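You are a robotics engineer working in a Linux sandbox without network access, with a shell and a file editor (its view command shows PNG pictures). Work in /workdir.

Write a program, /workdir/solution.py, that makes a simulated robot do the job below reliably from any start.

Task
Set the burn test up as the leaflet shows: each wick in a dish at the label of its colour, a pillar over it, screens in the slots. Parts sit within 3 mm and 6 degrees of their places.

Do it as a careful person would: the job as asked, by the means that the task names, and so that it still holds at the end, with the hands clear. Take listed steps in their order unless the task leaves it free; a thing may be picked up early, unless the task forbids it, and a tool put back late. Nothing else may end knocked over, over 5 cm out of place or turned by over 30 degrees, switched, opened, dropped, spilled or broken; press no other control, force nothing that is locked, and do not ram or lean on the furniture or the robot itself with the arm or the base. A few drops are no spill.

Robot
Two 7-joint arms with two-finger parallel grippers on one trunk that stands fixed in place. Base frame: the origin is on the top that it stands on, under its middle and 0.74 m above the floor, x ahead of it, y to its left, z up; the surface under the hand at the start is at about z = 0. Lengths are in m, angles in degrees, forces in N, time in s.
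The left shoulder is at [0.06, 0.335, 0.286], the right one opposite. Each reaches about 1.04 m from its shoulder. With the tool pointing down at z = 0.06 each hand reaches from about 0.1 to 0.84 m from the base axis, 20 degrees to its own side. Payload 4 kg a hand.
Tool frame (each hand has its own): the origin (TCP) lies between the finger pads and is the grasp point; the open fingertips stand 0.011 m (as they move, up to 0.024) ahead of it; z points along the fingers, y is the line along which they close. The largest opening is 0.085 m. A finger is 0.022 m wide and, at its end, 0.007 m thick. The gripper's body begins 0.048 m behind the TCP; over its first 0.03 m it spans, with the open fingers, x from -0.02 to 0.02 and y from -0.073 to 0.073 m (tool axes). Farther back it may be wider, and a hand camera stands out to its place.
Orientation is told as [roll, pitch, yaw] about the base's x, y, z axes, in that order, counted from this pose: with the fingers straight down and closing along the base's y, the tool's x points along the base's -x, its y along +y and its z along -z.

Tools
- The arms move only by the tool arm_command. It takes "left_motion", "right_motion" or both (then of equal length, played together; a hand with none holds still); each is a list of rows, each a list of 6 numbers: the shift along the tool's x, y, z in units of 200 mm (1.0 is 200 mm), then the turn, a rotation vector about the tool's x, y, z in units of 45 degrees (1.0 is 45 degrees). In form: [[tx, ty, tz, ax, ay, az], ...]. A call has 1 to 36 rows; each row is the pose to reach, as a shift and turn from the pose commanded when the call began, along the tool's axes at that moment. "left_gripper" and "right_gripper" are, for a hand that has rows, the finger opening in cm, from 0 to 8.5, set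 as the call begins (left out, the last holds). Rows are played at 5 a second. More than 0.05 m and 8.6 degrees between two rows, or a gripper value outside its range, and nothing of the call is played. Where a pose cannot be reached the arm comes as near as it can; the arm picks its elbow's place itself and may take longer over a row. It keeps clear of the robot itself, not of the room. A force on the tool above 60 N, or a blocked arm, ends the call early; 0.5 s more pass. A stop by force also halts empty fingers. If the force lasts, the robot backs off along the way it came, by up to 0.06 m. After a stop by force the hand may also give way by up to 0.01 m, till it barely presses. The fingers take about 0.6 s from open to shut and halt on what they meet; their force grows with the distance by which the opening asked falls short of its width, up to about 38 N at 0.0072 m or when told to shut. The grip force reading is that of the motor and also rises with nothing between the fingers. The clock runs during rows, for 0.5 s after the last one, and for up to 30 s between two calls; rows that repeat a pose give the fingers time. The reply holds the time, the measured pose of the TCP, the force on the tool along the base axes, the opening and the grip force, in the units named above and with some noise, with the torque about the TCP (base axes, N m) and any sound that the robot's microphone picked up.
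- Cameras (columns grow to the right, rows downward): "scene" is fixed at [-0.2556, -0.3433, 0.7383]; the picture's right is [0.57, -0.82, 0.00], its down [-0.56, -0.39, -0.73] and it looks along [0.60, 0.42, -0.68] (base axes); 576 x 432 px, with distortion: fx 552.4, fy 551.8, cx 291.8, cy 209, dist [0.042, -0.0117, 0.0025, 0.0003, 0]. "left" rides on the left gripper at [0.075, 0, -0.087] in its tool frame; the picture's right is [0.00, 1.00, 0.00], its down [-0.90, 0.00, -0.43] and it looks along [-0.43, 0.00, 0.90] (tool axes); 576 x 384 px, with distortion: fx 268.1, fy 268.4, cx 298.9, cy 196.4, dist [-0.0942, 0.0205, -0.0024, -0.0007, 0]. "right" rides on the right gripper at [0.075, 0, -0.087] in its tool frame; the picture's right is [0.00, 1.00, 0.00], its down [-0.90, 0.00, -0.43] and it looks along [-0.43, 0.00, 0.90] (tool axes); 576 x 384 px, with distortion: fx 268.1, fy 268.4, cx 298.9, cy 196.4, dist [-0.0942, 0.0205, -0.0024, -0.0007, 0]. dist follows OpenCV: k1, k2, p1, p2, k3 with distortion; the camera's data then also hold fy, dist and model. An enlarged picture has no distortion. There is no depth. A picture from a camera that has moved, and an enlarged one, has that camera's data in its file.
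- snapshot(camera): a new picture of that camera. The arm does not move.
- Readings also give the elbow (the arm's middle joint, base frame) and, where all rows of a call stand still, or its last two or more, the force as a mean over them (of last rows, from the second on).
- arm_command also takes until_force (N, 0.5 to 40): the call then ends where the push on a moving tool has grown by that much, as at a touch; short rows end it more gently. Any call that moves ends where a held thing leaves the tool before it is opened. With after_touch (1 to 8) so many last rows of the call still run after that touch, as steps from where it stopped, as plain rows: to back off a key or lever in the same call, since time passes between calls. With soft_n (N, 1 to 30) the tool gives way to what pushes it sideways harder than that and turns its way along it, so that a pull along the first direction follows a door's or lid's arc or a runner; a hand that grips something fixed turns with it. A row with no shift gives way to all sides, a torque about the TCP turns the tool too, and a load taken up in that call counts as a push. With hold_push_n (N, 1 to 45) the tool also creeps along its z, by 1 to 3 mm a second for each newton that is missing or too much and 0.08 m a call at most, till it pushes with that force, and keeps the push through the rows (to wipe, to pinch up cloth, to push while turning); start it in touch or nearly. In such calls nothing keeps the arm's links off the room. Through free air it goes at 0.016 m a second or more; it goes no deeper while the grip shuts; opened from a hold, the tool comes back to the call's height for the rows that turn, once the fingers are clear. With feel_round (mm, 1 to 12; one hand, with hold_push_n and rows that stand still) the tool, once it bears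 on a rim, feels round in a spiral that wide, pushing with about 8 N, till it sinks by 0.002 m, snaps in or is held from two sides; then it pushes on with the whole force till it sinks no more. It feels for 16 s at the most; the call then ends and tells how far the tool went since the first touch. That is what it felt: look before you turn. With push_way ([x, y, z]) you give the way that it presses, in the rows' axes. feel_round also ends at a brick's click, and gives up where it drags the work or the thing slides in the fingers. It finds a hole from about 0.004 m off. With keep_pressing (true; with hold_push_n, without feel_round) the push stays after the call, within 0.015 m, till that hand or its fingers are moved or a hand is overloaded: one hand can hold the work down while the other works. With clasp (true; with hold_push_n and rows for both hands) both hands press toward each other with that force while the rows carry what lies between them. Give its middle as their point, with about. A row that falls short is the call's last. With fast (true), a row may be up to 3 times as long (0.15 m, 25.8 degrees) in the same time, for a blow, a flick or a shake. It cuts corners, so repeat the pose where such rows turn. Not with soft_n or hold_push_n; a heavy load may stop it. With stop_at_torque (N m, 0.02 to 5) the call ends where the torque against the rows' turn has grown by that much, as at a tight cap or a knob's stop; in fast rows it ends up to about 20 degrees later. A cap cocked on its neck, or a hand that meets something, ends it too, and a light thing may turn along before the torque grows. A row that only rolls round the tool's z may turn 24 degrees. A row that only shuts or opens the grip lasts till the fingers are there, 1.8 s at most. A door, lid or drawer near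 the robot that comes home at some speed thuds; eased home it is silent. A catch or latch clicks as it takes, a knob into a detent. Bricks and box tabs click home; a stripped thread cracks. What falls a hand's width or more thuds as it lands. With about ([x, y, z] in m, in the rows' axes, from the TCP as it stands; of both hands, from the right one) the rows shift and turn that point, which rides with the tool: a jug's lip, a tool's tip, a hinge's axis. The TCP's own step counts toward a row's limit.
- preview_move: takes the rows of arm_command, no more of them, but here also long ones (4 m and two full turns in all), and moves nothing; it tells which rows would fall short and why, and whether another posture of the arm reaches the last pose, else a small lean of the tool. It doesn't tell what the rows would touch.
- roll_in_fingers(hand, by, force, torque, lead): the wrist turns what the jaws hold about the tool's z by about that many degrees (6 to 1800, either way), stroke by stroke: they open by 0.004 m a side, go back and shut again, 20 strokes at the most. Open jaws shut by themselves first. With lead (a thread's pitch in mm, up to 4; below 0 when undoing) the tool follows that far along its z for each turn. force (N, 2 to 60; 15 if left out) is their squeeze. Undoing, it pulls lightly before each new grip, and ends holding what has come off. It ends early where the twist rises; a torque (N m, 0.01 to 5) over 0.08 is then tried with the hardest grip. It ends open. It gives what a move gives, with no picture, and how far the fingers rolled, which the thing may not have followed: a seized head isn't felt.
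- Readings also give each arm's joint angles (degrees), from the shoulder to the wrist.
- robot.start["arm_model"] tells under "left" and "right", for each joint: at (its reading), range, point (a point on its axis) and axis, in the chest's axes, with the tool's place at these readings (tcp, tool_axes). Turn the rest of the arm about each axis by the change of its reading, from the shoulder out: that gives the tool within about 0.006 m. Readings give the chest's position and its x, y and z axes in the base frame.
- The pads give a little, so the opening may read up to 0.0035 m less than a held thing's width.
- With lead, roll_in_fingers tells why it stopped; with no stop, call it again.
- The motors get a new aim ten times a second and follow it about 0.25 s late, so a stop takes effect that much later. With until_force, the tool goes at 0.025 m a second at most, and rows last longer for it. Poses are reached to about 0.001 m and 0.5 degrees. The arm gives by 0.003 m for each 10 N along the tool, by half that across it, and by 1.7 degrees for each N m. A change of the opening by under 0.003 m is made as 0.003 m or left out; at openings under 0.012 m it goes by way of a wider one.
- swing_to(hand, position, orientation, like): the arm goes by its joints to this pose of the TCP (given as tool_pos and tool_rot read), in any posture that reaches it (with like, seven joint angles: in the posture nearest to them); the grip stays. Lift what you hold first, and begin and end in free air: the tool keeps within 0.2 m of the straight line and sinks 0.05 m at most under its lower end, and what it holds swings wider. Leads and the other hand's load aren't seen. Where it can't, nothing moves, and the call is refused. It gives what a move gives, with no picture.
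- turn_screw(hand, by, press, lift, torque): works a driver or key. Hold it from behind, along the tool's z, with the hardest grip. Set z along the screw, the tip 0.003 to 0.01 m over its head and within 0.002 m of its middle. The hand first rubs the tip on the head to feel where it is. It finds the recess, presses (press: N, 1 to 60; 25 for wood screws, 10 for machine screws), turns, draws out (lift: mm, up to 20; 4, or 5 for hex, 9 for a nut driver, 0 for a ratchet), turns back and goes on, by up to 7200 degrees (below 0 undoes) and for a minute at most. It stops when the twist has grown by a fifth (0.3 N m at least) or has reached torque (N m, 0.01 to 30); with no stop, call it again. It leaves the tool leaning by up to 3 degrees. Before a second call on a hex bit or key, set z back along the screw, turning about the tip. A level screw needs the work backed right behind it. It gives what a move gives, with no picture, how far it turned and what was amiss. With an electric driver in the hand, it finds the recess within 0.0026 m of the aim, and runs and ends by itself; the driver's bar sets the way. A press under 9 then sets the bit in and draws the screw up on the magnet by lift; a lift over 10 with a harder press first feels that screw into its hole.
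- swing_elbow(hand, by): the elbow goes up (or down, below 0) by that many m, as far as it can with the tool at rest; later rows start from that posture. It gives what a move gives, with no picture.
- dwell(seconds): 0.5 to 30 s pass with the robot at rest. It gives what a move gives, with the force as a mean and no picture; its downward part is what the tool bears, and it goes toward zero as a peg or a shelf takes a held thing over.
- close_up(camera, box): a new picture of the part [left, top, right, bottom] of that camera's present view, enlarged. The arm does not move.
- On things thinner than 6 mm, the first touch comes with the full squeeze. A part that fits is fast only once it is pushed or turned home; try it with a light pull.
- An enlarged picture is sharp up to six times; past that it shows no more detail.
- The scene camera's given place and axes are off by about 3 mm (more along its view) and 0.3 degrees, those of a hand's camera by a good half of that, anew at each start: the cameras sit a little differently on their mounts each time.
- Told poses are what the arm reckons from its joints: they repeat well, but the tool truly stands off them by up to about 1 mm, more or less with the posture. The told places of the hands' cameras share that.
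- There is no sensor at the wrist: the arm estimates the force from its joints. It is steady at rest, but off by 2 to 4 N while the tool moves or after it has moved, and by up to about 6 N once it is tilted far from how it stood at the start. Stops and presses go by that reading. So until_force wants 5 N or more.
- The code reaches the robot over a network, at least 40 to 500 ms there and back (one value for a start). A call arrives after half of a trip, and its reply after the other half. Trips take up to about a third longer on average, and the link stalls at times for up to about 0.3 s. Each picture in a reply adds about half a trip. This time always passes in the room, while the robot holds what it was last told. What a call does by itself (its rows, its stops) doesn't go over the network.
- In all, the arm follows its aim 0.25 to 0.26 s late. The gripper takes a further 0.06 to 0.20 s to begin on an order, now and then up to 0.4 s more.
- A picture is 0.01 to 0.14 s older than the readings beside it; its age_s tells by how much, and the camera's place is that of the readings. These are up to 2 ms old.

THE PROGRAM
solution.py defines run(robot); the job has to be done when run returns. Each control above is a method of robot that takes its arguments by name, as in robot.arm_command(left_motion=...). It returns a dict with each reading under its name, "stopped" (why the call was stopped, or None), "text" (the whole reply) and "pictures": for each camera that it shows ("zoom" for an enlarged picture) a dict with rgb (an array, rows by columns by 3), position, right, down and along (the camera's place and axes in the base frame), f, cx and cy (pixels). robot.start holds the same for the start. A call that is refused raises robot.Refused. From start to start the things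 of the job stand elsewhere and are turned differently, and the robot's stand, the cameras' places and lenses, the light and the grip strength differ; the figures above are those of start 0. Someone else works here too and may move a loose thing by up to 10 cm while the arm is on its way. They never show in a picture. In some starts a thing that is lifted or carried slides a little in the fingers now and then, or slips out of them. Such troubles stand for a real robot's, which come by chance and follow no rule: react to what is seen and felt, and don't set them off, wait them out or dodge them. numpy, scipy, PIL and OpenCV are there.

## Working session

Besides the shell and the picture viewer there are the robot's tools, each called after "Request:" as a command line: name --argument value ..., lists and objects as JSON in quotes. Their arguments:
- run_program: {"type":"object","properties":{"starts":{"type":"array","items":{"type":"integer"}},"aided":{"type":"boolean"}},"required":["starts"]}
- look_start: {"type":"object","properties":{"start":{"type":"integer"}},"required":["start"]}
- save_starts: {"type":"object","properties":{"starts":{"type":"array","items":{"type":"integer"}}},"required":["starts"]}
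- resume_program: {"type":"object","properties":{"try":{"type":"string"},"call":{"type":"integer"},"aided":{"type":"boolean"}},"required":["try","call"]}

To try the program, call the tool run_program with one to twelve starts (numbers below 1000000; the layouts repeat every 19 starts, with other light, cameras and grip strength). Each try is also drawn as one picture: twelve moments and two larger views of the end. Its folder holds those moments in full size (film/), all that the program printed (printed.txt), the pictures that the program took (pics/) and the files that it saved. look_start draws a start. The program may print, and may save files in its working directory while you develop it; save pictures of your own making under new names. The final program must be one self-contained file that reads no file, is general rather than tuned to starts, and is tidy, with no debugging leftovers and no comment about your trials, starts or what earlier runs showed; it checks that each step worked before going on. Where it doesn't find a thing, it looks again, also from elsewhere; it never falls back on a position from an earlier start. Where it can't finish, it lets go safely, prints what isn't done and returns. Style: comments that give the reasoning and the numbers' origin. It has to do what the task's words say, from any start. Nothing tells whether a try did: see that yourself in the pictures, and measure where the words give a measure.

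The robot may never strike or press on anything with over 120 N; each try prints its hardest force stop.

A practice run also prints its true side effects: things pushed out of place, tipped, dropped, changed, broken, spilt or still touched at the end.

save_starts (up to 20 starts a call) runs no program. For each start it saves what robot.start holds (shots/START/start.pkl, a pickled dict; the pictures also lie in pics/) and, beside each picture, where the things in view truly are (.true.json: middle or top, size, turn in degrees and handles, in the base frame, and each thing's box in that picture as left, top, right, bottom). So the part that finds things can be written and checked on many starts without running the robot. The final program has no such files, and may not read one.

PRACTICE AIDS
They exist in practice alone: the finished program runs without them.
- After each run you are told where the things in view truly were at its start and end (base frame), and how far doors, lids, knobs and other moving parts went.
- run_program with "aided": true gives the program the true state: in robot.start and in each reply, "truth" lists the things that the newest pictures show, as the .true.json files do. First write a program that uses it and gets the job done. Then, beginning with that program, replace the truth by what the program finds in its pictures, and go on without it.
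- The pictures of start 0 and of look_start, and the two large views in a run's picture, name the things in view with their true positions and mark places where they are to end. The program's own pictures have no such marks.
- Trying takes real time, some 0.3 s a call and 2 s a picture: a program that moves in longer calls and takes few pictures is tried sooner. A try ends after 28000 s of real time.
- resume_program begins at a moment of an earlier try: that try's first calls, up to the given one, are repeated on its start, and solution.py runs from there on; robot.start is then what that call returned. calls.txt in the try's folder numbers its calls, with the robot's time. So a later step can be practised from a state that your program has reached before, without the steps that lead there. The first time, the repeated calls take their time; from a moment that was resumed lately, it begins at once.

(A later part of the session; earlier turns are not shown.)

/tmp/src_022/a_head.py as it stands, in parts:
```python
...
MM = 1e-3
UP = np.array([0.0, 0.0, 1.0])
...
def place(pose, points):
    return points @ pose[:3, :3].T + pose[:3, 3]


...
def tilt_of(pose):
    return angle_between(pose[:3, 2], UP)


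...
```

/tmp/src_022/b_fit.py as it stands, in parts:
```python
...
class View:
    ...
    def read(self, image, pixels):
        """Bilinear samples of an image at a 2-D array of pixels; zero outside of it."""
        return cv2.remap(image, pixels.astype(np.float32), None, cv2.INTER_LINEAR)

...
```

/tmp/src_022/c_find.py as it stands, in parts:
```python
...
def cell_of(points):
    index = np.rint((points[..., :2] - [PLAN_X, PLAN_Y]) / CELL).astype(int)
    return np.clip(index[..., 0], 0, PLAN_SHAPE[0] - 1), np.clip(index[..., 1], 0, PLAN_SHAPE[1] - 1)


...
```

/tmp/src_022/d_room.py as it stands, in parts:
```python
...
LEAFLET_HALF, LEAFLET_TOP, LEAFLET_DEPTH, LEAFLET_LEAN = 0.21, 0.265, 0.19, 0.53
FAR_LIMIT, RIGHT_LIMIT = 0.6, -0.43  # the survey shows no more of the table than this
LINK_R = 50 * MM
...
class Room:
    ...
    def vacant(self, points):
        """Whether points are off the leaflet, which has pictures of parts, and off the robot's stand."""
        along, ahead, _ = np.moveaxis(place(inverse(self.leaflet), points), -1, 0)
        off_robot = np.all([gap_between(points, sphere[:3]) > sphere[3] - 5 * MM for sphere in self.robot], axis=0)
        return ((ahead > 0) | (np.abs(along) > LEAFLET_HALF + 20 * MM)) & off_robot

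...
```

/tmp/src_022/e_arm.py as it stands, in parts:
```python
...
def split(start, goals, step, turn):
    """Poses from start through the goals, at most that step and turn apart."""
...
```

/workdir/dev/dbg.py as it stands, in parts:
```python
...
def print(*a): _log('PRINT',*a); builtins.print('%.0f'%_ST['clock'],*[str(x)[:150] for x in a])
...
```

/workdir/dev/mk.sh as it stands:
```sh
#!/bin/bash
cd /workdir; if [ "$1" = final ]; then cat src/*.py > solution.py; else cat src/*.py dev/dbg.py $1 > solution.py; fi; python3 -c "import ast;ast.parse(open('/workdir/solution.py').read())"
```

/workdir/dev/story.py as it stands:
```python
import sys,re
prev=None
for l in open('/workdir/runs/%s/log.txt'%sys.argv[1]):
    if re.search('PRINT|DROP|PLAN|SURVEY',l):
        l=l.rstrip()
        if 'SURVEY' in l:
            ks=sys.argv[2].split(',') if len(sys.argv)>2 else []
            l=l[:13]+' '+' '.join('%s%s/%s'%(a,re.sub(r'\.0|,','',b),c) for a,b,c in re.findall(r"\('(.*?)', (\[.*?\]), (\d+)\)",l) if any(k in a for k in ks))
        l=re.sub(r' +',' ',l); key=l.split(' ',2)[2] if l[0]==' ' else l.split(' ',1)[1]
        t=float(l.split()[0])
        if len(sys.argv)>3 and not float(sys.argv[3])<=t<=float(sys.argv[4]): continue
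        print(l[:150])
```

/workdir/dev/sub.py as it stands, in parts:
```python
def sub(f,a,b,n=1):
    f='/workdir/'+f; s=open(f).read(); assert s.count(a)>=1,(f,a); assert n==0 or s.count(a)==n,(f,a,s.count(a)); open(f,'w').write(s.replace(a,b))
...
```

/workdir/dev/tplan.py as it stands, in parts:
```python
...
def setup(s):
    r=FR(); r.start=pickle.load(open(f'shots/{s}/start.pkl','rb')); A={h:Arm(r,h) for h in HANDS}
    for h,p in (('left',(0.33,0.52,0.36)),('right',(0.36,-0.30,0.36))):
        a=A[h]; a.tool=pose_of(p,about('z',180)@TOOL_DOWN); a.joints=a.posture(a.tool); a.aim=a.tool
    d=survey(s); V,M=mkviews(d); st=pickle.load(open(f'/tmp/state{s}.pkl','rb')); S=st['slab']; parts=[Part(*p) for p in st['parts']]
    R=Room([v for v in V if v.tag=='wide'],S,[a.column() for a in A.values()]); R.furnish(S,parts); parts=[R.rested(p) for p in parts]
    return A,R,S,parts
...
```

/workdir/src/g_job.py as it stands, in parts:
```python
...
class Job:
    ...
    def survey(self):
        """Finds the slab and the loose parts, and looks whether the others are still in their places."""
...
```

```bash
cd /workdir; grep -v "swing#\|CHECK\|slab v\|INSPECT\|GATHER\|SURVEY" runs/026_start43/log.txt | cut -c1-190 | awk 'NR<16 || /fit|PLAN|TOUCH|STOP|PRINT/ || /gap (0.0|2\.)/' | head -90
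```

```text
 638.5 PLAN blue wick left lean 90 tilt 89 cost 1.0 [380.2 289.1  11.3] -> [390.2  27.8   7.3] STATION
 649.3    mv#64 l [380.5 287.4  83.7] e [ 0.1 -0.3 -0.5] 0.1deg F [-0.3 -0.2  0. ] gap 85.1 q [  9  24   1 127   2  29  71] 
 649.3   fit v33 blue wick 0.89 moved [-0.  -0.3 -0.2] 0.2deg err [ 1.2 -2.2  1.2] tilt 89.0/89
 651.4    mv#66 l [380.5 287.5  84.4] e [ 0.1 -0.2  0.2] 0.1deg F [-0.4 -0.2  0. ] gap 18.4 q [  9  24   1 127   2  29  71] 
 654.3    mv#67 l [380.7 288.6  36.1] e [ 0.5 -0.  -0.1] 0.2deg F [0.  1.6 0.3] gap 18.4 q [  9  32   1 129   2  19  70] 
 657.1    mv#68 l [380.4 288.3  33. ] e [ 0.2 -0.3  2.7] 0.1deg F [-0.5  2.1  5.6] gap 18.4 q [  9  32   1 129   2  18  70] 
 658.2    mv#69 l [380.3 288.3  33.1] e [ 0.1 -0.3 -0.3] 0.1deg F [0.  1.8 0.9] gap 18.4 q [  9  32   1 129   2  19  70] 
 660.2    mv#70 l [380.3 288.3  33.2] e [ 0.1 -0.3 -0.2] 0.1deg F [0.5 1.8 0.5] gap 2.1 q [  9  32   1 129   2  19  70] 
 662.0   STOPPED stopped in row 6 (left hand): the held thing left the tool; the commanded pose is now the measured one
 662.0    mv#71 l [388.7 256.4  91.8] e [ -3.5 222.2   4.2] 33.1deg F [-0.8  1.2  1. ] gap 0.0 q [ 10  24  -1 124  -1  32  65] stopped in row 6 (left hand): the held thing left the tool; the
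 664.1    mv#72 l [388.7 256.4  91.7] e [ 0.   0.  -0.1] 0.0deg F [-1.   1.4  1. ] gap 17.9 q [ 10  24  -1 124  -1  32  65] 
 665.8    mv#73 l [389.  257.2 141.9] e [-0.3 -0.1  0.1] 0.1deg F [0.2 1.3 0.3] gap 17.9 q [ 10  18  -2 120  -1  42  65] 
 668.0    mv#74 l [389.1 257.2 141.5] e [-0.2 -0.1 -0.3] 0.0deg F [0.3 1.3 0.4] gap 84.9 q [ 10  18  -2 120  -1  42  65] 
 668.0 PRINT Trouble: the left arm was stopped: stopped in row 6 (left hand): the held thing left the tool; the commanded pose is now the measured one
 752.6 PLAN blue wick right lean -90 tilt 89 cost 0.3 [360.4 281.7  10.9] -> [372.2  25.8   7.3] STATION
 769.7   fit v61 blue wick 0.69 moved [-1.   1.7  0.1] 0.1deg err [0.3 0.4 1. ] tilt 89.5/90
 780.4    mv#131 r [359.3 284.1  35.5] e [-0.   0.8  1.4] 0.2deg F [0.4 0.6 4.7] gap 0.0 q [63 67 -1 44  1 70 20] 
 786.2 PRINT Trouble: the fingers missed the blue wick
 871.4 PLAN blue wick right lean -90 tilt 89 cost 0.3 [358.9 283.7  11.5] -> [372.2  25.8   7.3] STATION
 887.7   fit v89 blue wick 0.68 moved [-0.2  2.2  0.1] 0.2deg err [0.7 0.9 1.5] tilt 88.5/90
 895.8    mv#189 r [358.6 285.8  33.5] e [-0.   0.2  3.4] 0.2deg F [-0.6  1.4  1.4] gap 17.9 q [63 66 -1 45  1 68 20] TOUCH
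 899.0    mv#191 r [358.7 286.6  35.6] e [0.1 1.  1.7] 0.1deg F [-1.   1.9  3.4] gap 0.0 q [63 66 -1 45  1 68 20] 
 904.9 PRINT Trouble: the fingers missed the blue wick
 991.1 PLAN blue wick left lean 20 tilt 37 cost 0.8 [191.  740.8  66.8] -> [211.9 147.   53. ] 
1001.6   fit v117 blue wick 0.23 moved [-0.4  0.4 -0.3] 0.8deg err [-167.4  454.3   56.5] tilt 36.0/90
1001.6   fit v117 blue wick 0.23 moved [-1.   0.8 -0. ] 3.8deg err [-168.4  455.1   56.5] tilt 36.3/90
1001.6 PRINT Trouble: the blue wick is not where it was
1087.3 PLAN blue wick right lean -90 tilt 89 cost 0.3 [358.8 285.3  11.4] -> [372.2  25.8   7.3] STATION
1103.9   fit v145 blue wick 0.66 moved [-0.6  2.1  0.1] 0.0deg err [0.2 0.3 1.4] tilt 88.7/90
1114.4   STOPPED stopped in row 1 (right hand): the force on the tool passed its limit at 60 N (the readings are from after the stop); the commanded pose is now the measured one
1114.4    mv#302 r [357.9 287.3  35.3] e [-0.3  0.3  1.2] 0.2deg F [-0.8  1.6  0.9] gap 0.0 q [64 66 -1 45  1 68 20] stopped in row 1 (right hand): the force on the tool passed its limit at 
1120.0 PRINT Trouble: the fingers missed the blue wick
1210.5 PLAN blue wick right lean -90 tilt 89 cost 0.3 [358.4 285.7  11.4] -> [372.2  25.8   7.3] STATION
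1226.5   fit v173 blue wick 0.65 moved [-0.5  2.2  0.1] 0.2deg err [-0.   1.   1.5] tilt 88.6/90
1234.8    mv#360 r [358.1 288.1  33.6] e [0.2 0.5 3.5] 0.2deg F [-0.6 -0.1  3.1] gap 18.4 q [64 66 -1 44  1 68 19] TOUCH
1237.9    mv#362 r [357.9 287.9  35.7] e [-0.   0.3  1.7] 0.3deg F [0.5 1.7 4.5] gap 0.0 q [64 66 -1 45  1 68 20] 
1243.7 PRINT Trouble: the fingers missed the blue wick
1328.0 PLAN red wick left lean 20 tilt 0 cost 0.8 [238.1 416.2  43. ] -> [409.2 180.   53. ] 
1335.9   fit v201 red wick 0.91 moved [-0.2 -0.  -0.3] 0.6deg err [ 0.8 -0.9 -0.3] tilt 0.6/0
1343.0    mv#419 l [241.7 419.   78.9] e [-0.3  0.4 -0. ] 0.2deg F [ 1.5  0.3 -1.8] gap 2.3 q [-28  27   0 131  -2  43  -1] 
1348.1    mv#420 l [412.9 178.4 130.1] e [-0.4 -0.1 -0.2] 0.1deg F [ 2.   1.1 -2.2] gap 2.3 q [ 13  38 -15  93   8  70 -10] 
1348.1   fit v202 red wick 0.90 moved [-0.2  0.3 -0.5] 0.1deg err [-0.  -1.1  0.1] tilt 0.2/1 HELD
1350.4    mv#422 l [413.1 178.9 111. ] e [-0.1  0.2  0.4] 0.2deg F [ 2.4  0.5 -2.2] gap 2.3 q [ 12  40 -16  94   9  68 -11] 
1350.4   fit v203 red wick 0.88 moved [-0.2  0.1 -0.2] 0.2deg err [ 0.1 -1.6 -0.6] tilt 0.1/1 HELD
1352.0    mv#424 l [413.3 179.  110.8] e [-0.   0.4 -0.1] 0.2deg F [ 2.2  0.6 -2.5] gap 2.3 q [ 12  40 -16  94   9  68 -11] 
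1356.0    mv#425 l [413.4 178.2  88.7] e [ 0.1 -0.4  0.7] 0.2deg F [ 2.  -0.1 -0.3] gap 2.3 q [ 12  42 -16  95   9  65 -12] 
1380.6 PLAN blue wick left lean 50 tilt 74 cost 2.4 [152.  758.7  19.7] -> [211.9 147.   53. ] 
1392.0   fit v210 blue wick 0.28 moved [-4.  -1.5  0.2] 0.6deg err [-210.   466.2    9.9] tilt 73.5/90
1392.0   fit v210 blue wick 0.28 moved [-0.1  0.1 -0.4] 0.5deg err [-210.1  466.2    9.5] tilt 73.1/90
1392.0 PRINT Trouble: the blue wick is not where it was
1396.7 PRINT Not done: blue wick, pillar, pillar, pillar, screen, screen
```

```bash
cd /workdir; cat > /tmp/t6.py <<'EOF'
sys=__import__('sys'); __name__='x'
exec(open('/workdir/dev/tplan.py').read())
np.set_printoptions(suppress=True,precision=1,linewidth=200)
for s in (0,1,2,3,4,6,10,12,13,15,18):
    A,R,S,parts=setup(s)
    for p in parts:
        if p.kind=='wick' and tilt_of(p.pose)>20:
            e=place(p.pose,np.outer([0,.023,.045,.068],UP)); print(s,p.name,p.middle*1e3,'tilt %.1f'%tilt_of(p.pose),'z',e[:,2]*1e3,'ground',R.heights[cell_of(e)]*1e3)
EOF
python3 /tmp/t6.py
```

```text
Traceback (most recent call last):
  File "/tmp/t6.py", line 2, in <module>
    exec(open('/workdir/dev/tplan.py').read())
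    ~~~~^^^^^^^^^^^^^^^^^^^^^^^^^^^^^^^^^^^^^^
  File "<string>", line 1, in <module>
  File "<string>", line 4, in <module>
  File "/workdir/src/f_plan.py", line 130, in <module>
    @dataclass
     ^^^^^^^^^
AttributeError: 'NoneType' object has no attribute '__dict__'. Did you mean: '__dir__'?
```

```bash
cd /workdir; cat > /tmp/t6.py <<'EOF'
exec(open('/workdir/dev/tplan.py').read().split("if __name__")[0])
np.set_printoptions(suppress=True,precision=1,linewidth=200)
for s in (0,1,2,3,4,6,10,12,13,15,18):
    A,R,S,parts=setup(s)
    for p in parts:
        if p.kind=='wick' and tilt_of(p.pose)>20:
            e=place(p.pose,np.outer([0,.023,.045,.068],UP)); print(s,p.name,p.middle*1e3,'tilt %.1f'%tilt_of(p.pose),'z',e[:,2]*1e3,'ground',R.heights[cell_of(e)]*1e3)
EOF
python3 /tmp/t6.py; for r in runs/0*_start{6,13,25,32,44,51}; do [ -f $r/log.txt ] && { echo $r; python3 dev/story.py $(basename $r) | grep -i "wick\|PRINT" | grep -v SURVEY| head -12; }; done 2>&1 | tail -50
```

```text
0 blue wick [378.  495.5   8.4] tilt 93.7 z [10.6  9.2  7.7  6.2] ground [0.  0.  4.8 8.7]
1 blue wick [508.1 454.5   6. ] tilt 98.9 z [11.2  7.7  4.2  0.7] ground [0. 0. 0. 0.]
2 red wick [243.8 441.8   6.1] tilt 97.1 z [10.3  7.4  4.7  1.9] ground [0.  0.  4.8 0. ]
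3 blue wick [516.  408.5   6.2] tilt 99.3 z [11.7  7.9  4.4  0.7] ground [0. 0. 0. 0.]
4 blue wick [364.2 541.6   5.8] tilt 97.6 z [10.3  7.2  4.3  1.3] ground [0. 0. 0. 0.]
6 red wick [255.1 586.1   6.1] tilt 98.0 z [10.8  7.6  4.6  1.4] ground [0.  0.  2.4 0. ]
10 red wick [111.3 482.6   6.1] tilt 97.3 z [10.4  7.5  4.7  1.7] ground [0. 0. 0. 0.]
10 blue wick [359.5 549.3   6.7] tilt 96.5 z [10.5  7.9  5.4  2.8] ground [0. 0. 0. 0.]
12 red wick [261.5 484.5   5.9] tilt 97.7 z [10.4  7.4  4.5  1.4] ground [0.  0.  4.8 0. ]
13 red wick [186.2 500.9   5.6] tilt 97.8 z [10.3  7.1  4.2  1. ] ground [0. 0. 0. 0.]
13 green wick [337.6 590.5   6.3] tilt 96.7 z [10.3  7.6  5.   2.4] ground [0. 0. 0. 0.]
15 green wick [402.1 598.5   5.8] tilt 97.9 z [10.5  7.3  4.3  1.1] ground [0. 0. 0. 0.]
18 blue wick [513.4 441.7   6.5] tilt 99.9 z [12.4  8.4  4.6  0.7] ground [0. 0. 0. 0.]
runs/008_start6
runs/009_start13
runs/015_start25
 184.2 PLAN red wick left lean 60 tilt 97 cost 3.6 [256.1 586.7 5.9] -> [243.5 255.1 53. ]
 227.0 PRINT Trouble: the red wick is not at its place
 281.4 PLAN blue wick left lean 0 tilt 0 cost 0.0 [431.3 545.1 43. ] -> [427.9 177.6 53. ]
 326.0 PLAN red wick right lean 0 tilt 0 cost 0.0 [244.5 255.5 53.8] -> [243.5 255.1 53. ]
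 347.6 PRINT Trouble: the right arm was stopped: stopped in row 4 (right hand): the held thing left the tool; the commanded pose is now the measured o
 403.7 PLAN red wick right lean 0 tilt 0 cost 0.0 [244. 255.3 53.4] -> [243.5 255.1 53. ]
 448.1 PLAN red wick right lean 0 tilt 4 cost 0.1 [244.2 252.9 54.9] -> [243.5 255.1 53. ]
 469.4 PLAN green wick left lean 0 tilt 0 cost 0.5 [362.9 538.9 43. ] -> [335.7 216.4 53. ]
 492.4 PRINT Trouble: the left arm was stopped: stopped in row 5 (left hand): the held thing left the tool; the commanded pose is now the measured one
 545.0 PLAN green wick left lean 0 tilt 0 cost 0.5 [361.9 537.7 43. ] -> [335.7 216.4 53. ]
 744.2 PRINT Trouble: the right arm was stopped: stopped in row 5 (right hand): the held thing left the tool; the commanded pose is now the measured o
 885.2 PRINT Trouble: the right arm was stopped: it fell short
runs/017_start32
 227.4 PLAN red wick left lean 120 tilt 98 cost 1.3 [187.3 501.1 5.8] -> [ 126.2 -225.8 5.6] STATION
 299.6 PLAN red wick right lean 130 tilt 98 cost 1.7 [ 127.3 -227. 5.7] -> [ 442.3 -182. 5.3] STATION
 346.4 PLAN red wick left lean 50 tilt 98 cost 5.6 [ 442.3 -182.3 5.7] -> [413.1 192.7 53. ]
 377.2 PRINT Trouble: the left arm was stopped: stopped in row 7 (left hand): the held thing left the tool; the commanded pose is now the measured one
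 440.8 PLAN red wick left lean 100 tilt 97 cost 0.3 [ 429.1 -190.1 6.6] -> [ 150. -168.3 5.3] STATION
 501.5 PLAN red wick left lean -80 tilt 98 cost 1.7 [ 151.2 -168. 5.8] -> [160. 517.7 5.3] STATION
 546.4 PLAN red wick left lean 60 tilt 97 cost 3.5 [161. 517.5 6.1] -> [413.1 192.7 53. ]
 600.9 PLAN blue wick left lean 20 tilt 0 cost 0.8 [469.4 534.5 43.3] -> [214.2 214. 53. ]
 620.5 PRINT Trouble: the left arm was stopped: stopped in row 17 (left hand): the held thing left the tool; the commanded pose is now the measured on
 688.6 PLAN blue wick right lean 60 tilt 97 cost 2.6 [447.7 328.9 6.3] -> [214.2 214. 53. ]
 740.8 PLAN green wick left lean 110 tilt 97 cost 1.1 [338.3 590.4 5.6] -> [ 126.2 -225.8 5.6] STATION
 815.0 PLAN green wick right lean 130 tilt 98 cost 1.7 [ 127.1 -225. 5.8] -> [ 442.3 -182. 5.3] STATION
```

```bash
cd /workdir; cat > /tmp/e.py <<'EOF'
exec(open('/workdir/dev/sub.py').read())
sub('src/d_room.py','FAR_LIMIT, RIGHT_LIMIT = 0.6, -0.43  #','FAR_LIMIT, LEFT_LIMIT, RIGHT_LIMIT = 0.6, 0.7, -0.43  #')
sub('src/d_room.py','''        """Whether points are off the leaflet, which has pictures of parts, and off the robot's stand."""''','''        """Whether a part can be at these points: not on the leaflet, which has pictures of parts, nor
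        in the robot's stand, nor beyond the survey."""''')
sub('src/d_room.py','''+ 20 * MM)) & off_robot''','''+ 20 * MM)) & off_robot & (points[..., 1] < LEFT_LIMIT)''')
EOF
python3 /tmp/e.py; cat src/b_fit.py
```

```text
# ---------------------------------------------------------------------------------------------
# Pictures, and outlines fitted to them
# ---------------------------------------------------------------------------------------------
def camera_of(picture):
    axes = np.column_stack([picture[key] for key in ("right", "down", "along")])
    return pose_of(picture["position"], Rotation.from_matrix(axes).as_matrix())


class View:
    """An enlarged (so undistorted) picture of a hand camera."""

    def __init__(self, picture, hand, tool, gap, mount):
        self.hand, self.tool, self.mount = hand, tool, mount
        self.f, self.centre = picture["f"], np.array([picture["cx"], picture["cy"]])
        self.told = camera_of(picture)
        # The offset of 15 grey levels keeps the grain of dark areas from growing in the logarithm.
        self.log = cv2.GaussianBlur(np.log(picture["rgb"].astype(np.float32) + 15), (0, 0), 0.8)
        self.size = np.array(self.log.shape[1::-1])
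        self.clear = np.ones(self.log.shape[:2], np.uint8)
        for low, high in finger_boxes(gap, gap)[[0, 1, 2, 4, 5, 6]]:
            self.cover(self.clear, place(tool, corners(low - 0.5 * MM, high + 0.5 * MM)))

    @property
    def camera(self):
        """The told pose, corrected by the hand's mount error (shared by all views of that hand)."""
        return self.told @ self.mount

    def project(self, points):
        local = place(inverse(self.camera), points)
        depth = np.maximum(local[..., 2:], 0.01)
        return self.f * local[..., :2] / depth + self.centre, depth[..., 0]

    def ray(self, pixel):
        return unit(self.camera[:3, :3] @ np.append((pixel - self.centre) / self.f, 1))

    def cover(self, mask, points):
        """Blanks the convex hull of these points in a mask."""
        cv2.fillConvexPoly(mask, cv2.convexHull(np.rint(self.project(points)[0]).astype(np.int32)), 0)

    def read(self, image, pixels):
        """Bilinear samples of an image at a 2-D array of pixels; zero outside of it."""
        return cv2.remap(image, pixels.astype(np.float32), None, cv2.INTER_LINEAR)

    def shows(self, pixels, mask=None):
        inside = np.all((pixels > 3) & (pixels < self.size - 4), axis=-1)
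        u, v = np.moveaxis(np.clip(np.rint(pixels), 0, self.size - 1).astype(int), -1, 0)
        return inside & ((self.clear if mask is None else mask)[v, u] > 0)


# An outline is an array of samples [point, direction of the edge, hue], made for an eye in the
# thing's frame. With a hue, only a fall of that hue toward the edge's right counts as an edge.
def line(a, b, count, hue=(0, 0, 0)):
    a, b = np.asarray(a, float), np.asarray(b, float)
    points = a + (np.arange(count)[:, None] + 0.5) / count * (b - a)
    return np.hstack([points, np.tile(np.append(unit(b - a), hue), (count, 1))])


def ring(radius, z, count):
    angle = (np.arange(count) + 0.5) * 2 * np.pi / count
    cos, sin, zero = np.cos(angle), np.sin(angle), np.zeros(count)
    return np.column_stack([radius * cos, radius * sin, zero + z, -sin, cos] + [zero] * 4)


def rectangle(x, y, half, z, pitch, hue=(0, 0, 0)):
    ends = [np.array([x + dx, y + dy, z]) for dx, dy in corners_2d(half)]
    return np.vstack([line(a, b, max(4, int(gap_between(a, b) / pitch)), hue)
                      for a, b in zip(ends, ends[1:] + ends[:1])])


def flanks(radius, low, high, eye, count, hue=(0, 0, 0)):
    """The two straight edges of a cylinder's silhouette."""
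    toward = unit(eye * [1, 1, 0])
    cos = min(radius / max(np.hypot(*eye[:2]), 1e-6), 1)
    ahead, side = radius * cos * toward, radius * np.sqrt(1 - cos ** 2) * np.cross(UP, toward)
    return np.vstack([line(ahead + side + low * UP, ahead + side + high * UP, count, hue),
                      line(ahead - side + high * UP, ahead - side + low * UP, count, hue)])


def facing(samples, eye):
    """Those samples of a ring at which the cylinder's wall faces the eye."""
    return samples[np.sum((eye - samples[:, :3])[:, :2] * samples[:, :2], axis=1) > 0]


def dish_outline(eye):
    """The wall begins over a chamfer of 1.5 mm."""
    radius, top = HALF["dish"], HEIGHT["dish"]
    foot = ring(radius, 1.5 * MM, 40)
    if eye[2] < top:
        return np.vstack([foot if eye[2] < 0 else facing(foot, eye), facing(ring(radius, top, 48), eye),
                          flanks(radius, 3 * MM, top - MM, eye, 6)])
    # The conical seat in the floor shows where the line of sight clears the wall.
    seat = ring(12.5 * MM, 7 * MM, 24)
    sight = eye - seat[:, :3]
    at_rim = seat[:, :2] + sight[:, :2] * (top - seat[:, 2:3]) / sight[:, 2:]
    return np.vstack([ring(radius, top, 48), ring(DISH_BORE, top, 48), facing(foot, eye),
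                      seat[np.linalg.norm(at_rim, axis=1) < DISH_BORE - MM]])


def pillar_outline(eye):
    """The foot has a funnel 16 mm wide, the top a chamfer of 1 mm and the 3.8 mm bore."""
    radius, top = HALF["pillar"], HEIGHT["pillar"]
    foot, shoulder = ring(radius, 0, 40), ring(radius, top - MM, 40)
    samples = [flanks(radius, 3 * MM, top - 3 * MM, eye, 16)] if np.hypot(*eye[:2]) > 2 * radius else []
    samples += [foot, ring(8 * MM, 0, 16)] if eye[2] < 0 else [facing(foot, eye)]
    if eye[2] > top:
        samples += [facing(shoulder, -eye), facing(ring(radius - MM, top, 40), eye), ring(1.9 * MM, top, 12)]
    else:
        samples += [facing(shoulder, eye)]
    return np.vstack(samples)


def wick_outline(eye, colour):
    """The tab, the coloured stem above its 6.5 mm collar, and the stem's two ends."""
    hue, top, collar = STEM_HUES[colour], HEIGHT["wick"], 6.5 * MM
    toward = unit(eye * [1, 1, 0])
    side = 0.5 * STEM_R * np.cross(UP, toward)
    # Of each round end the picture shows the half that sticks out farthest.
    tip = top * UP - STEM_R * toward * (1 if eye[2] > top else -1)
    root = collar * UP + STEM_R * toward
    # Seen edge-on, the tab is just a stroke that any straight edge could stand in for.
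    tab = ring(HALF["wick"], 0.8 * MM, 10 + int(26 * abs(unit(eye)[2])))
    return np.vstack([tab, flanks(STEM_R, 9 * MM, top - MM, eye, 24, hue),
                      line(tip + side, tip - side, 5, hue), line(root - side, root + side, 3, hue)])


def screen_outline(eye):
    """The faces mirror their surroundings, but the top edge shines. Of the upright edges those
    count that belong to a face which is turned to the eye. Seen edge-on, as in the fingers, only
    the three corners in sight tell where it is in its plane, so they get many samples."""
    half, top = np.array([HALF["screen"], SCREEN_HALF_THICK]), HEIGHT["screen"]
    if abs(eye[1]) < 10 * MM < abs(eye[0]) - half[0]:
        x, y = np.sign(eye[0]) * half
        samples = [line((x, -0.6 * y, 0), (x, 0.6 * y, 0), 10, WHITE)]
        samples += [line((end, -0.6 * y, top), (end, 0.6 * y, top), 10) for end in (x, -x)]
        for side in (y, -y):
            samples += [line((x, side, 0), (x, side, top), 16), line((x, side, top), (-x, side, top), 16)]
        return np.vstack(samples)
    samples = [rectangle(0, 0, half, top, 3 * MM, WHITE)]
    for corner in corners_2d(half):
        if np.any(np.sign(corner) * eye[:2] > half):
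            samples.append(line([*corner, 20 * MM], [*corner, top - 3 * MM], 10))
    return np.vstack(samples)


def face_outline(eye):
    """The face of a screen that is turned to the eye."""
    y = np.sign(eye[1]) * SCREEN_HALF_THICK
    ends = [(x, y, z + HEIGHT["screen"] / 2) for x, z in corners_2d([HALF["screen"], HEIGHT["screen"] / 2])]
    return np.vstack([line(a, b, 24) for a, b in zip(ends, ends[1:] + ends[:1])])


def slab_outline(labels):
    samples = [rectangle(0, 0, SLAB_HALF, SLAB_TOP, 10 * MM)]
    samples += [rectangle(x, SLOT_Y, SLOT_HALF, SLAB_TOP, 5 * MM) for x in SLOT_X]
    samples += [rectangle(x, LABEL_Y, LABEL_HALF, SLAB_TOP, 3 * MM, HUES[colour])
                for x, colour in zip(RECESS_X, labels)]
    samples = np.vstack(samples)
    return lambda eye: samples


def outline_of(part):
    if part.kind == "wick":
        return lambda eye: wick_outline(eye, part.colour)
    if part.fallen:
        return face_outline
    return {"dish": dish_outline, "pillar": pillar_outline, "screen": screen_outline}[part.kind]


BLOOM = 1.1  # leaves the labels and slots their true size in the pictures
RANDOM = np.random.default_rng(0)
PEAKS = 5  # edges kept for each sample
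FAINT_EDGE = 0.03  # change of log colour per pixel that counts half; the grain gives about 0.01


@dataclass
class Edges:
    """What the pictures show across each visible sample of an outline. Offsets are in m at the
    sample's depth; a small motion of the sample changes them by its part along the normal."""
    points: np.ndarray
    normals: np.ndarray
    offsets: np.ndarray
    weights: np.ndarray
    blur: np.ndarray
    tinted: np.ndarray

    @staticmethod
    def join(many):
        return Edges(*(np.concatenate(field_) for field_ in zip(*(vars(e).values() for e in many))))

    def slopes(self, pivot):
        """How the offsets depend on a twist about the pivot."""
        return np.hstack([self.normals, np.cross(self.points - pivot, self.normals)])

    def support(self):
        """For each sample, how well an edge backs it where it now lies (0 to 1)."""
        return np.max(self.weights * np.exp(-0.5 * (self.offsets / self.blur[:, None]) ** 2), axis=1)


def find_edges(outline, pose, view, span, hidden_by=()):
    """Searches a view for edges up to span to both sides of the outline."""
    camera, mask = view.camera, view.clear.copy()
    for points in hidden_by:
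        view.cover(mask, points)
    samples = outline(place(inverse(pose), camera[:3, 3]))
    samples = samples[view.shows(view.project(place(pose, samples[:, :3]))[0], mask)]
    points, hues = place(pose, samples[:, :3]), samples[:, 6:]
    if not len(points):
        return Edges(points, points, np.zeros((0, PEAKS)), np.zeros((0, PEAKS)), np.zeros(0), np.zeros(0, bool))
    pixels, depth = view.project(points)
    normals = unit(np.cross(points - camera[:3, 3], samples[:, 3:6] @ pose[:3, :3].T))
    across = normals @ camera[:3, :2]
    pixel = depth / view.f * np.linalg.norm(across, axis=1)
    reach = int(np.clip(span / np.median(pixel), 5, 80)) + 2
    steps = np.arange(-reach, reach + 1)
    profile = pixels[:, None] + steps[:, None] * unit(across)[:, None]
    colours = view.read(view.log, profile)
    fall = (colours[:, :-2] - colours[:, 2:]) / 2
    grey = fall.mean(axis=2)
    # Without a hue any change counts; one of colour counts more than one of shade.
    plain = np.sqrt(grey ** 2 + 2 * np.sum((fall - grey[..., None]) ** 2, axis=2))
    tinted = hues.any(axis=1)
    strength = np.where(tinted[:, None], np.einsum("msc,mc->ms", fall, hues), plain)
    before, here, after = strength[:, :-2], strength[:, 1:-1], strength[:, 2:]
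    peaks = np.where((here > before) & (here >= after) & view.shows(profile[:, 2:-2], mask), np.maximum(here, 0), 0)
    # A parabola places the peak between pixels. The lens blurs light, not its logarithm, which
    # pushes the peak to the dark side by about its slope times its width squared: take that back.
    bend = np.maximum(2 * here - before - after, 1e-6)
    exact = steps[2:-2] + np.clip((0.5 * (after - before) - BLOOM * grey[:, 1:-1] * here) / bend, -1.5, 1.5)
    best = np.argsort(-peaks, axis=1)[:, :PEAKS]
    peaks, exact = np.take_along_axis(peaks, best, 1), np.take_along_axis(exact, best, 1)
    # The told poses of the camera are good to about 0.3 mm from one view to the next.
    return Edges(points, normals, exact * pixel[:, None], peaks ** 2 / (peaks ** 2 + FAINT_EDGE ** 2),
                 np.hypot(0.8 * pixel, 0.3 * MM), tinted)


def settle(edges, slopes, prior, starts, span):
    """The step that lays the samples on their edges, in units of the expected spread.

    Each start is drawn to the nearest strong edges within a window that narrows from span down to
    the blur (so outliers drop out); the start that ends with most support wins. prior is the way
    that has been gone already, which costs its square."""
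    # Neighbouring samples share their errors, so each one counts as a quarter of a measurement.
    scaled = slopes / (2 * edges.blur[:, None])
    products = (scaled[:, :, None] * scaled[:, None, :]).reshape(len(scaled), -1)
    steps, size = starts, len(prior)
    for share in (0.3, 0.2, 0.12, 0.06, 0, 0):
        misses = edges.offsets - (steps @ slopes.T)[..., None]
        pulls = edges.weights * np.exp(-0.5 * (misses / np.maximum(share * span, edges.blur)[:, None]) ** 2)
        best = pulls.argmax(axis=2)[..., None]
        miss, pull = np.take_along_axis(misses, best, 2)[..., 0], np.take_along_axis(pulls, best, 2)[..., 0]
        normal = (pull @ products).reshape(-1, size, size) + np.eye(size)
        slope = (pull * miss / (2 * edges.blur)) @ scaled - (prior + steps)
        steps = steps + np.linalg.solve(normal, slope[..., None])[..., 0]
    return steps[np.argmax(pull.sum(axis=1) - np.sum((prior + steps) ** 2, axis=1))]


def fit(outline, pose, views, spread, pivot, axes=np.eye(3), hidden_by=()):
    """Fits an outline to the views. spread gives the expected error along (mm) and about (degrees)
    the axes through the pivot. Returns the pose and the edges that are found there."""
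    spread = np.append(np.multiply(spread[:3], MM), np.radians(spread[3:]))
    basis = np.kron(np.eye(2), axes) * spread
    size = np.max(gap_between(place(pose, outline(UP)[:, :3]), pivot))
    span = 2.5 * np.hypot(spread[:3].max(), 0.7 * size * spread[3:].max())
    way = np.zeros(6)
    for share, count in ((1, 48), (0.4, 12), (0.1, 1)):
        edges = Edges.join([find_edges(outline, pose, view, share * span, hidden_by) for view in views])
        if len(edges.points) < 12:
            return pose, edges
        starts = share * RANDOM.standard_normal((count, 6)) * (np.arange(count) > 0)[:, None]
        step = settle(edges, edges.slopes(pivot) @ basis, way, starts, share * span / 2)
        twist = basis @ step
        pose, pivot, way = twisted(pose, twist, pivot), pivot + twist[:3], way + step
    return pose, Edges.join([find_edges(outline, pose, view, 0, hidden_by) for view in views])


def score_of(edges):
    """The share of an outline that the pictures back."""
    return edges.support().mean() if len(edges.points) >= 12 else 0.0


def calibrate(views, outline, slab):
    """Corrects the mount of one hand's camera (told to about 2 mm and 0.2 degrees) from views of
    the slab at several turns of the wrist, and returns the slab's pose as that hand sees it."""
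    mount, way = views[0].mount, np.zeros(9)
    spread = np.append(np.array([2, 2, 3, 5, 5]) * MM, np.radians([0.2, 0.2, 0.2, 2]))
    for span in np.array([10, 6, 3, 1, 0]) * MM:
        found, slopes = [], []
        for view in views:
            edges, camera = find_edges(outline, slab, view, span), view.camera
            by_camera = -edges.slopes(camera[:3, 3]) @ np.kron(np.eye(2), camera[:3, :3])
            by_slab = edges.slopes(slab[:3, 3])
            found.append(edges)
            slopes.append(np.hstack([by_camera[:, :3], by_slab[:, :2], by_camera[:, 3:], by_slab[:, 5:]]))
        step = settle(Edges.join(found), np.vstack(slopes) * spread, way, np.zeros((1, 9)), span)
        way, change = way + step, step * spread
        mount[:] = mount @ pose_of(change[:3], Rotation.from_rotvec(change[5:8]).as_matrix())
        slab = twisted(slab, np.array([*change[3:5], 0, 0, 0, change[8]]), slab[:3, 3])
    return slab
```

```bash
cd /workdir; dev/mk.sh final; awk 'length>120{print FILENAME":"FNR": "$0}' src/*.py; python3 -m pyflakes solution.py 2>&1 | head; python3 - <<'EOF'
import ast,re,collections
s=open('/workdir/solution.py').read(); t=ast.parse(s)
names=set()
for n in ast.walk(t):
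    if isinstance(n,(ast.FunctionDef,ast.ClassDef)): names.add(n.name)
for n in t.body:
    if isinstance(n,ast.Assign):
        for x in ast.walk(n):
            if isinstance(x,ast.Name) and isinstance(x.ctx,ast.Store): names.add(x.id)
print([n for n in names if len(re.findall(r'\b'+n+r'\b',s))<2]); print(len(s.splitlines()))
EOF
```

```text
src/c_find.py:64:     rows, columns = np.nonzero((best == ndimage.maximum_filter(best, int(2 * apart / CELL))) & (best > (0.1 if frame else 0.4)))
src/c_find.py:80:     runs = np.linspace(-0.5, 0.5, 13)[:, None, None] * length * axes[:, [2, 0, 1]] / [heights[1] - heights[0], CELL, CELL]
src/c_find.py:84:     marks = sum(padded.ravel()[((seeds + reach) @ strides)[:, None] + steps] for steps in np.rint(runs).astype(int) @ strides)
src/c_find.py:103:     plans = plan_of(views, [np.clip(c @ np.array(list(HUES.values())).T - 0.3, 0, 0.4) / 0.4 for c in colours], SLAB_TOP)
src/c_find.py:114:             pose, edges = fit(slab_outline(labels), pose, views_of(middle, views), (12, 4, 0, 0, 0, 2), pose[:3, 3], turn)
src/c_find.py:150:         tops = plan_of(views, [np.maximum(y, np.clip(c[..., 1] / 0.5 - 0.5, 0, 1)) for y, c in zip(yellows, colours)], 57 * MM)
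src/c_find.py:282:     return distinct((part for part in found if kind != "wick" or stem_contrast(part, views)[part.colour] > 0.05), 20 * MM)
src/c_find.py:291:         return np.concatenate([view.read(cue, at[None])[0][view.shows(at)] for view, cue, at in zip(views, cues, pixels)]).mean()
src/d_room.py:21: POST = np.vstack([chain([(0, 0, 0), (0, 0, 0.04)], 0.055, 0.02), chain([(-0.1, 0, 0.097), (0.06, 0, 0.097)], 0.035, 0.02),
src/e_arm.py:41:         self.model_tool = chest @ pose_of(model["tcp"], Rotation.from_matrix(np.transpose(model["tool_axes"])).as_matrix())
src/e_arm.py:79:         pitch = np.arctan2(np.hypot(*reach[:2]), reach[2]) - np.arctan2(fore * np.sin(bend), upper + fore * np.cos(bend))
src/e_arm.py:108:         hand = np.pad(place(tool, box_points(hand_boxes(OPEN, OPEN))).reshape(-1, 3), ((0, 0), (0, 1)), constant_values=10 * MM)
src/e_arm.py:127:             if not stopped and (gap_between(self.tool[:3, 3], self.aim[:3, 3]) > 8 * MM or turn_between(self.tool, self.aim) > 4):
src/e_arm.py:144:         reply = self.robot.swing_to(hand=self.hand, position=pose[:3, 3].tolist(), orientation=turn.tolist(), like=like.tolist())
src/f_plan.py:72:     return target @ pose_of(corner + [inset, 0, SLAB_TOP - SEATED["screen"] - depth], about("y", -lean)) @ pose_of(-corner)
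src/f_plan.py:171:         return min(self.room.clearance(points).min(), (cdist(points, self.near_hand[:, :3]) - self.near_hand[:, 3]).min())
src/f_plan.py:235:                 left = self.trace(holding, [*plan.carry, poised(kind, plan.target) @ plan.grasp, put, backed(put)], boxes)
src/f_plan.py:246:         return lean_cost(abs(lean) - tilt_of(part.pose)) + min(lean_cost(abs(lean) - tilt_of(goal.pose)) for goal in goals)
src/f_plan.py:262:             picks = cheapest((space.cost(source @ grasp, boxes), source, grasp) for source, grasp in grasps if grasp is not None)
src/f_plan.py:341:             if beside.route(second.source @ second.grasp) and giver.cost(backed(holding, WITHDRAWN), EDGE_GRIP.boxes) < np.inf:
src/f_plan.py:349:     plans = (best_plan(spaces, [part], [just_over(station) for station in choices]) for choices in stations(spaces(part)[0], part))
src/g_job.py:217:         for arm in sorted(self.arms, key=lambda arm: (arm is not first, abs(gap_between(arm.model_points[0], middle) - 0.4))):
src/g_job.py:272:         view = arm.look(np.vstack([box_round(held, 5 * MM), target[:3, 3] + corners((-0.05, -0.05, 0.01), (0.05, 0.05, 0.01))]))
python3.13: No module named pyflakes
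['ray', 'run', 'RECESS_R']
1837
```

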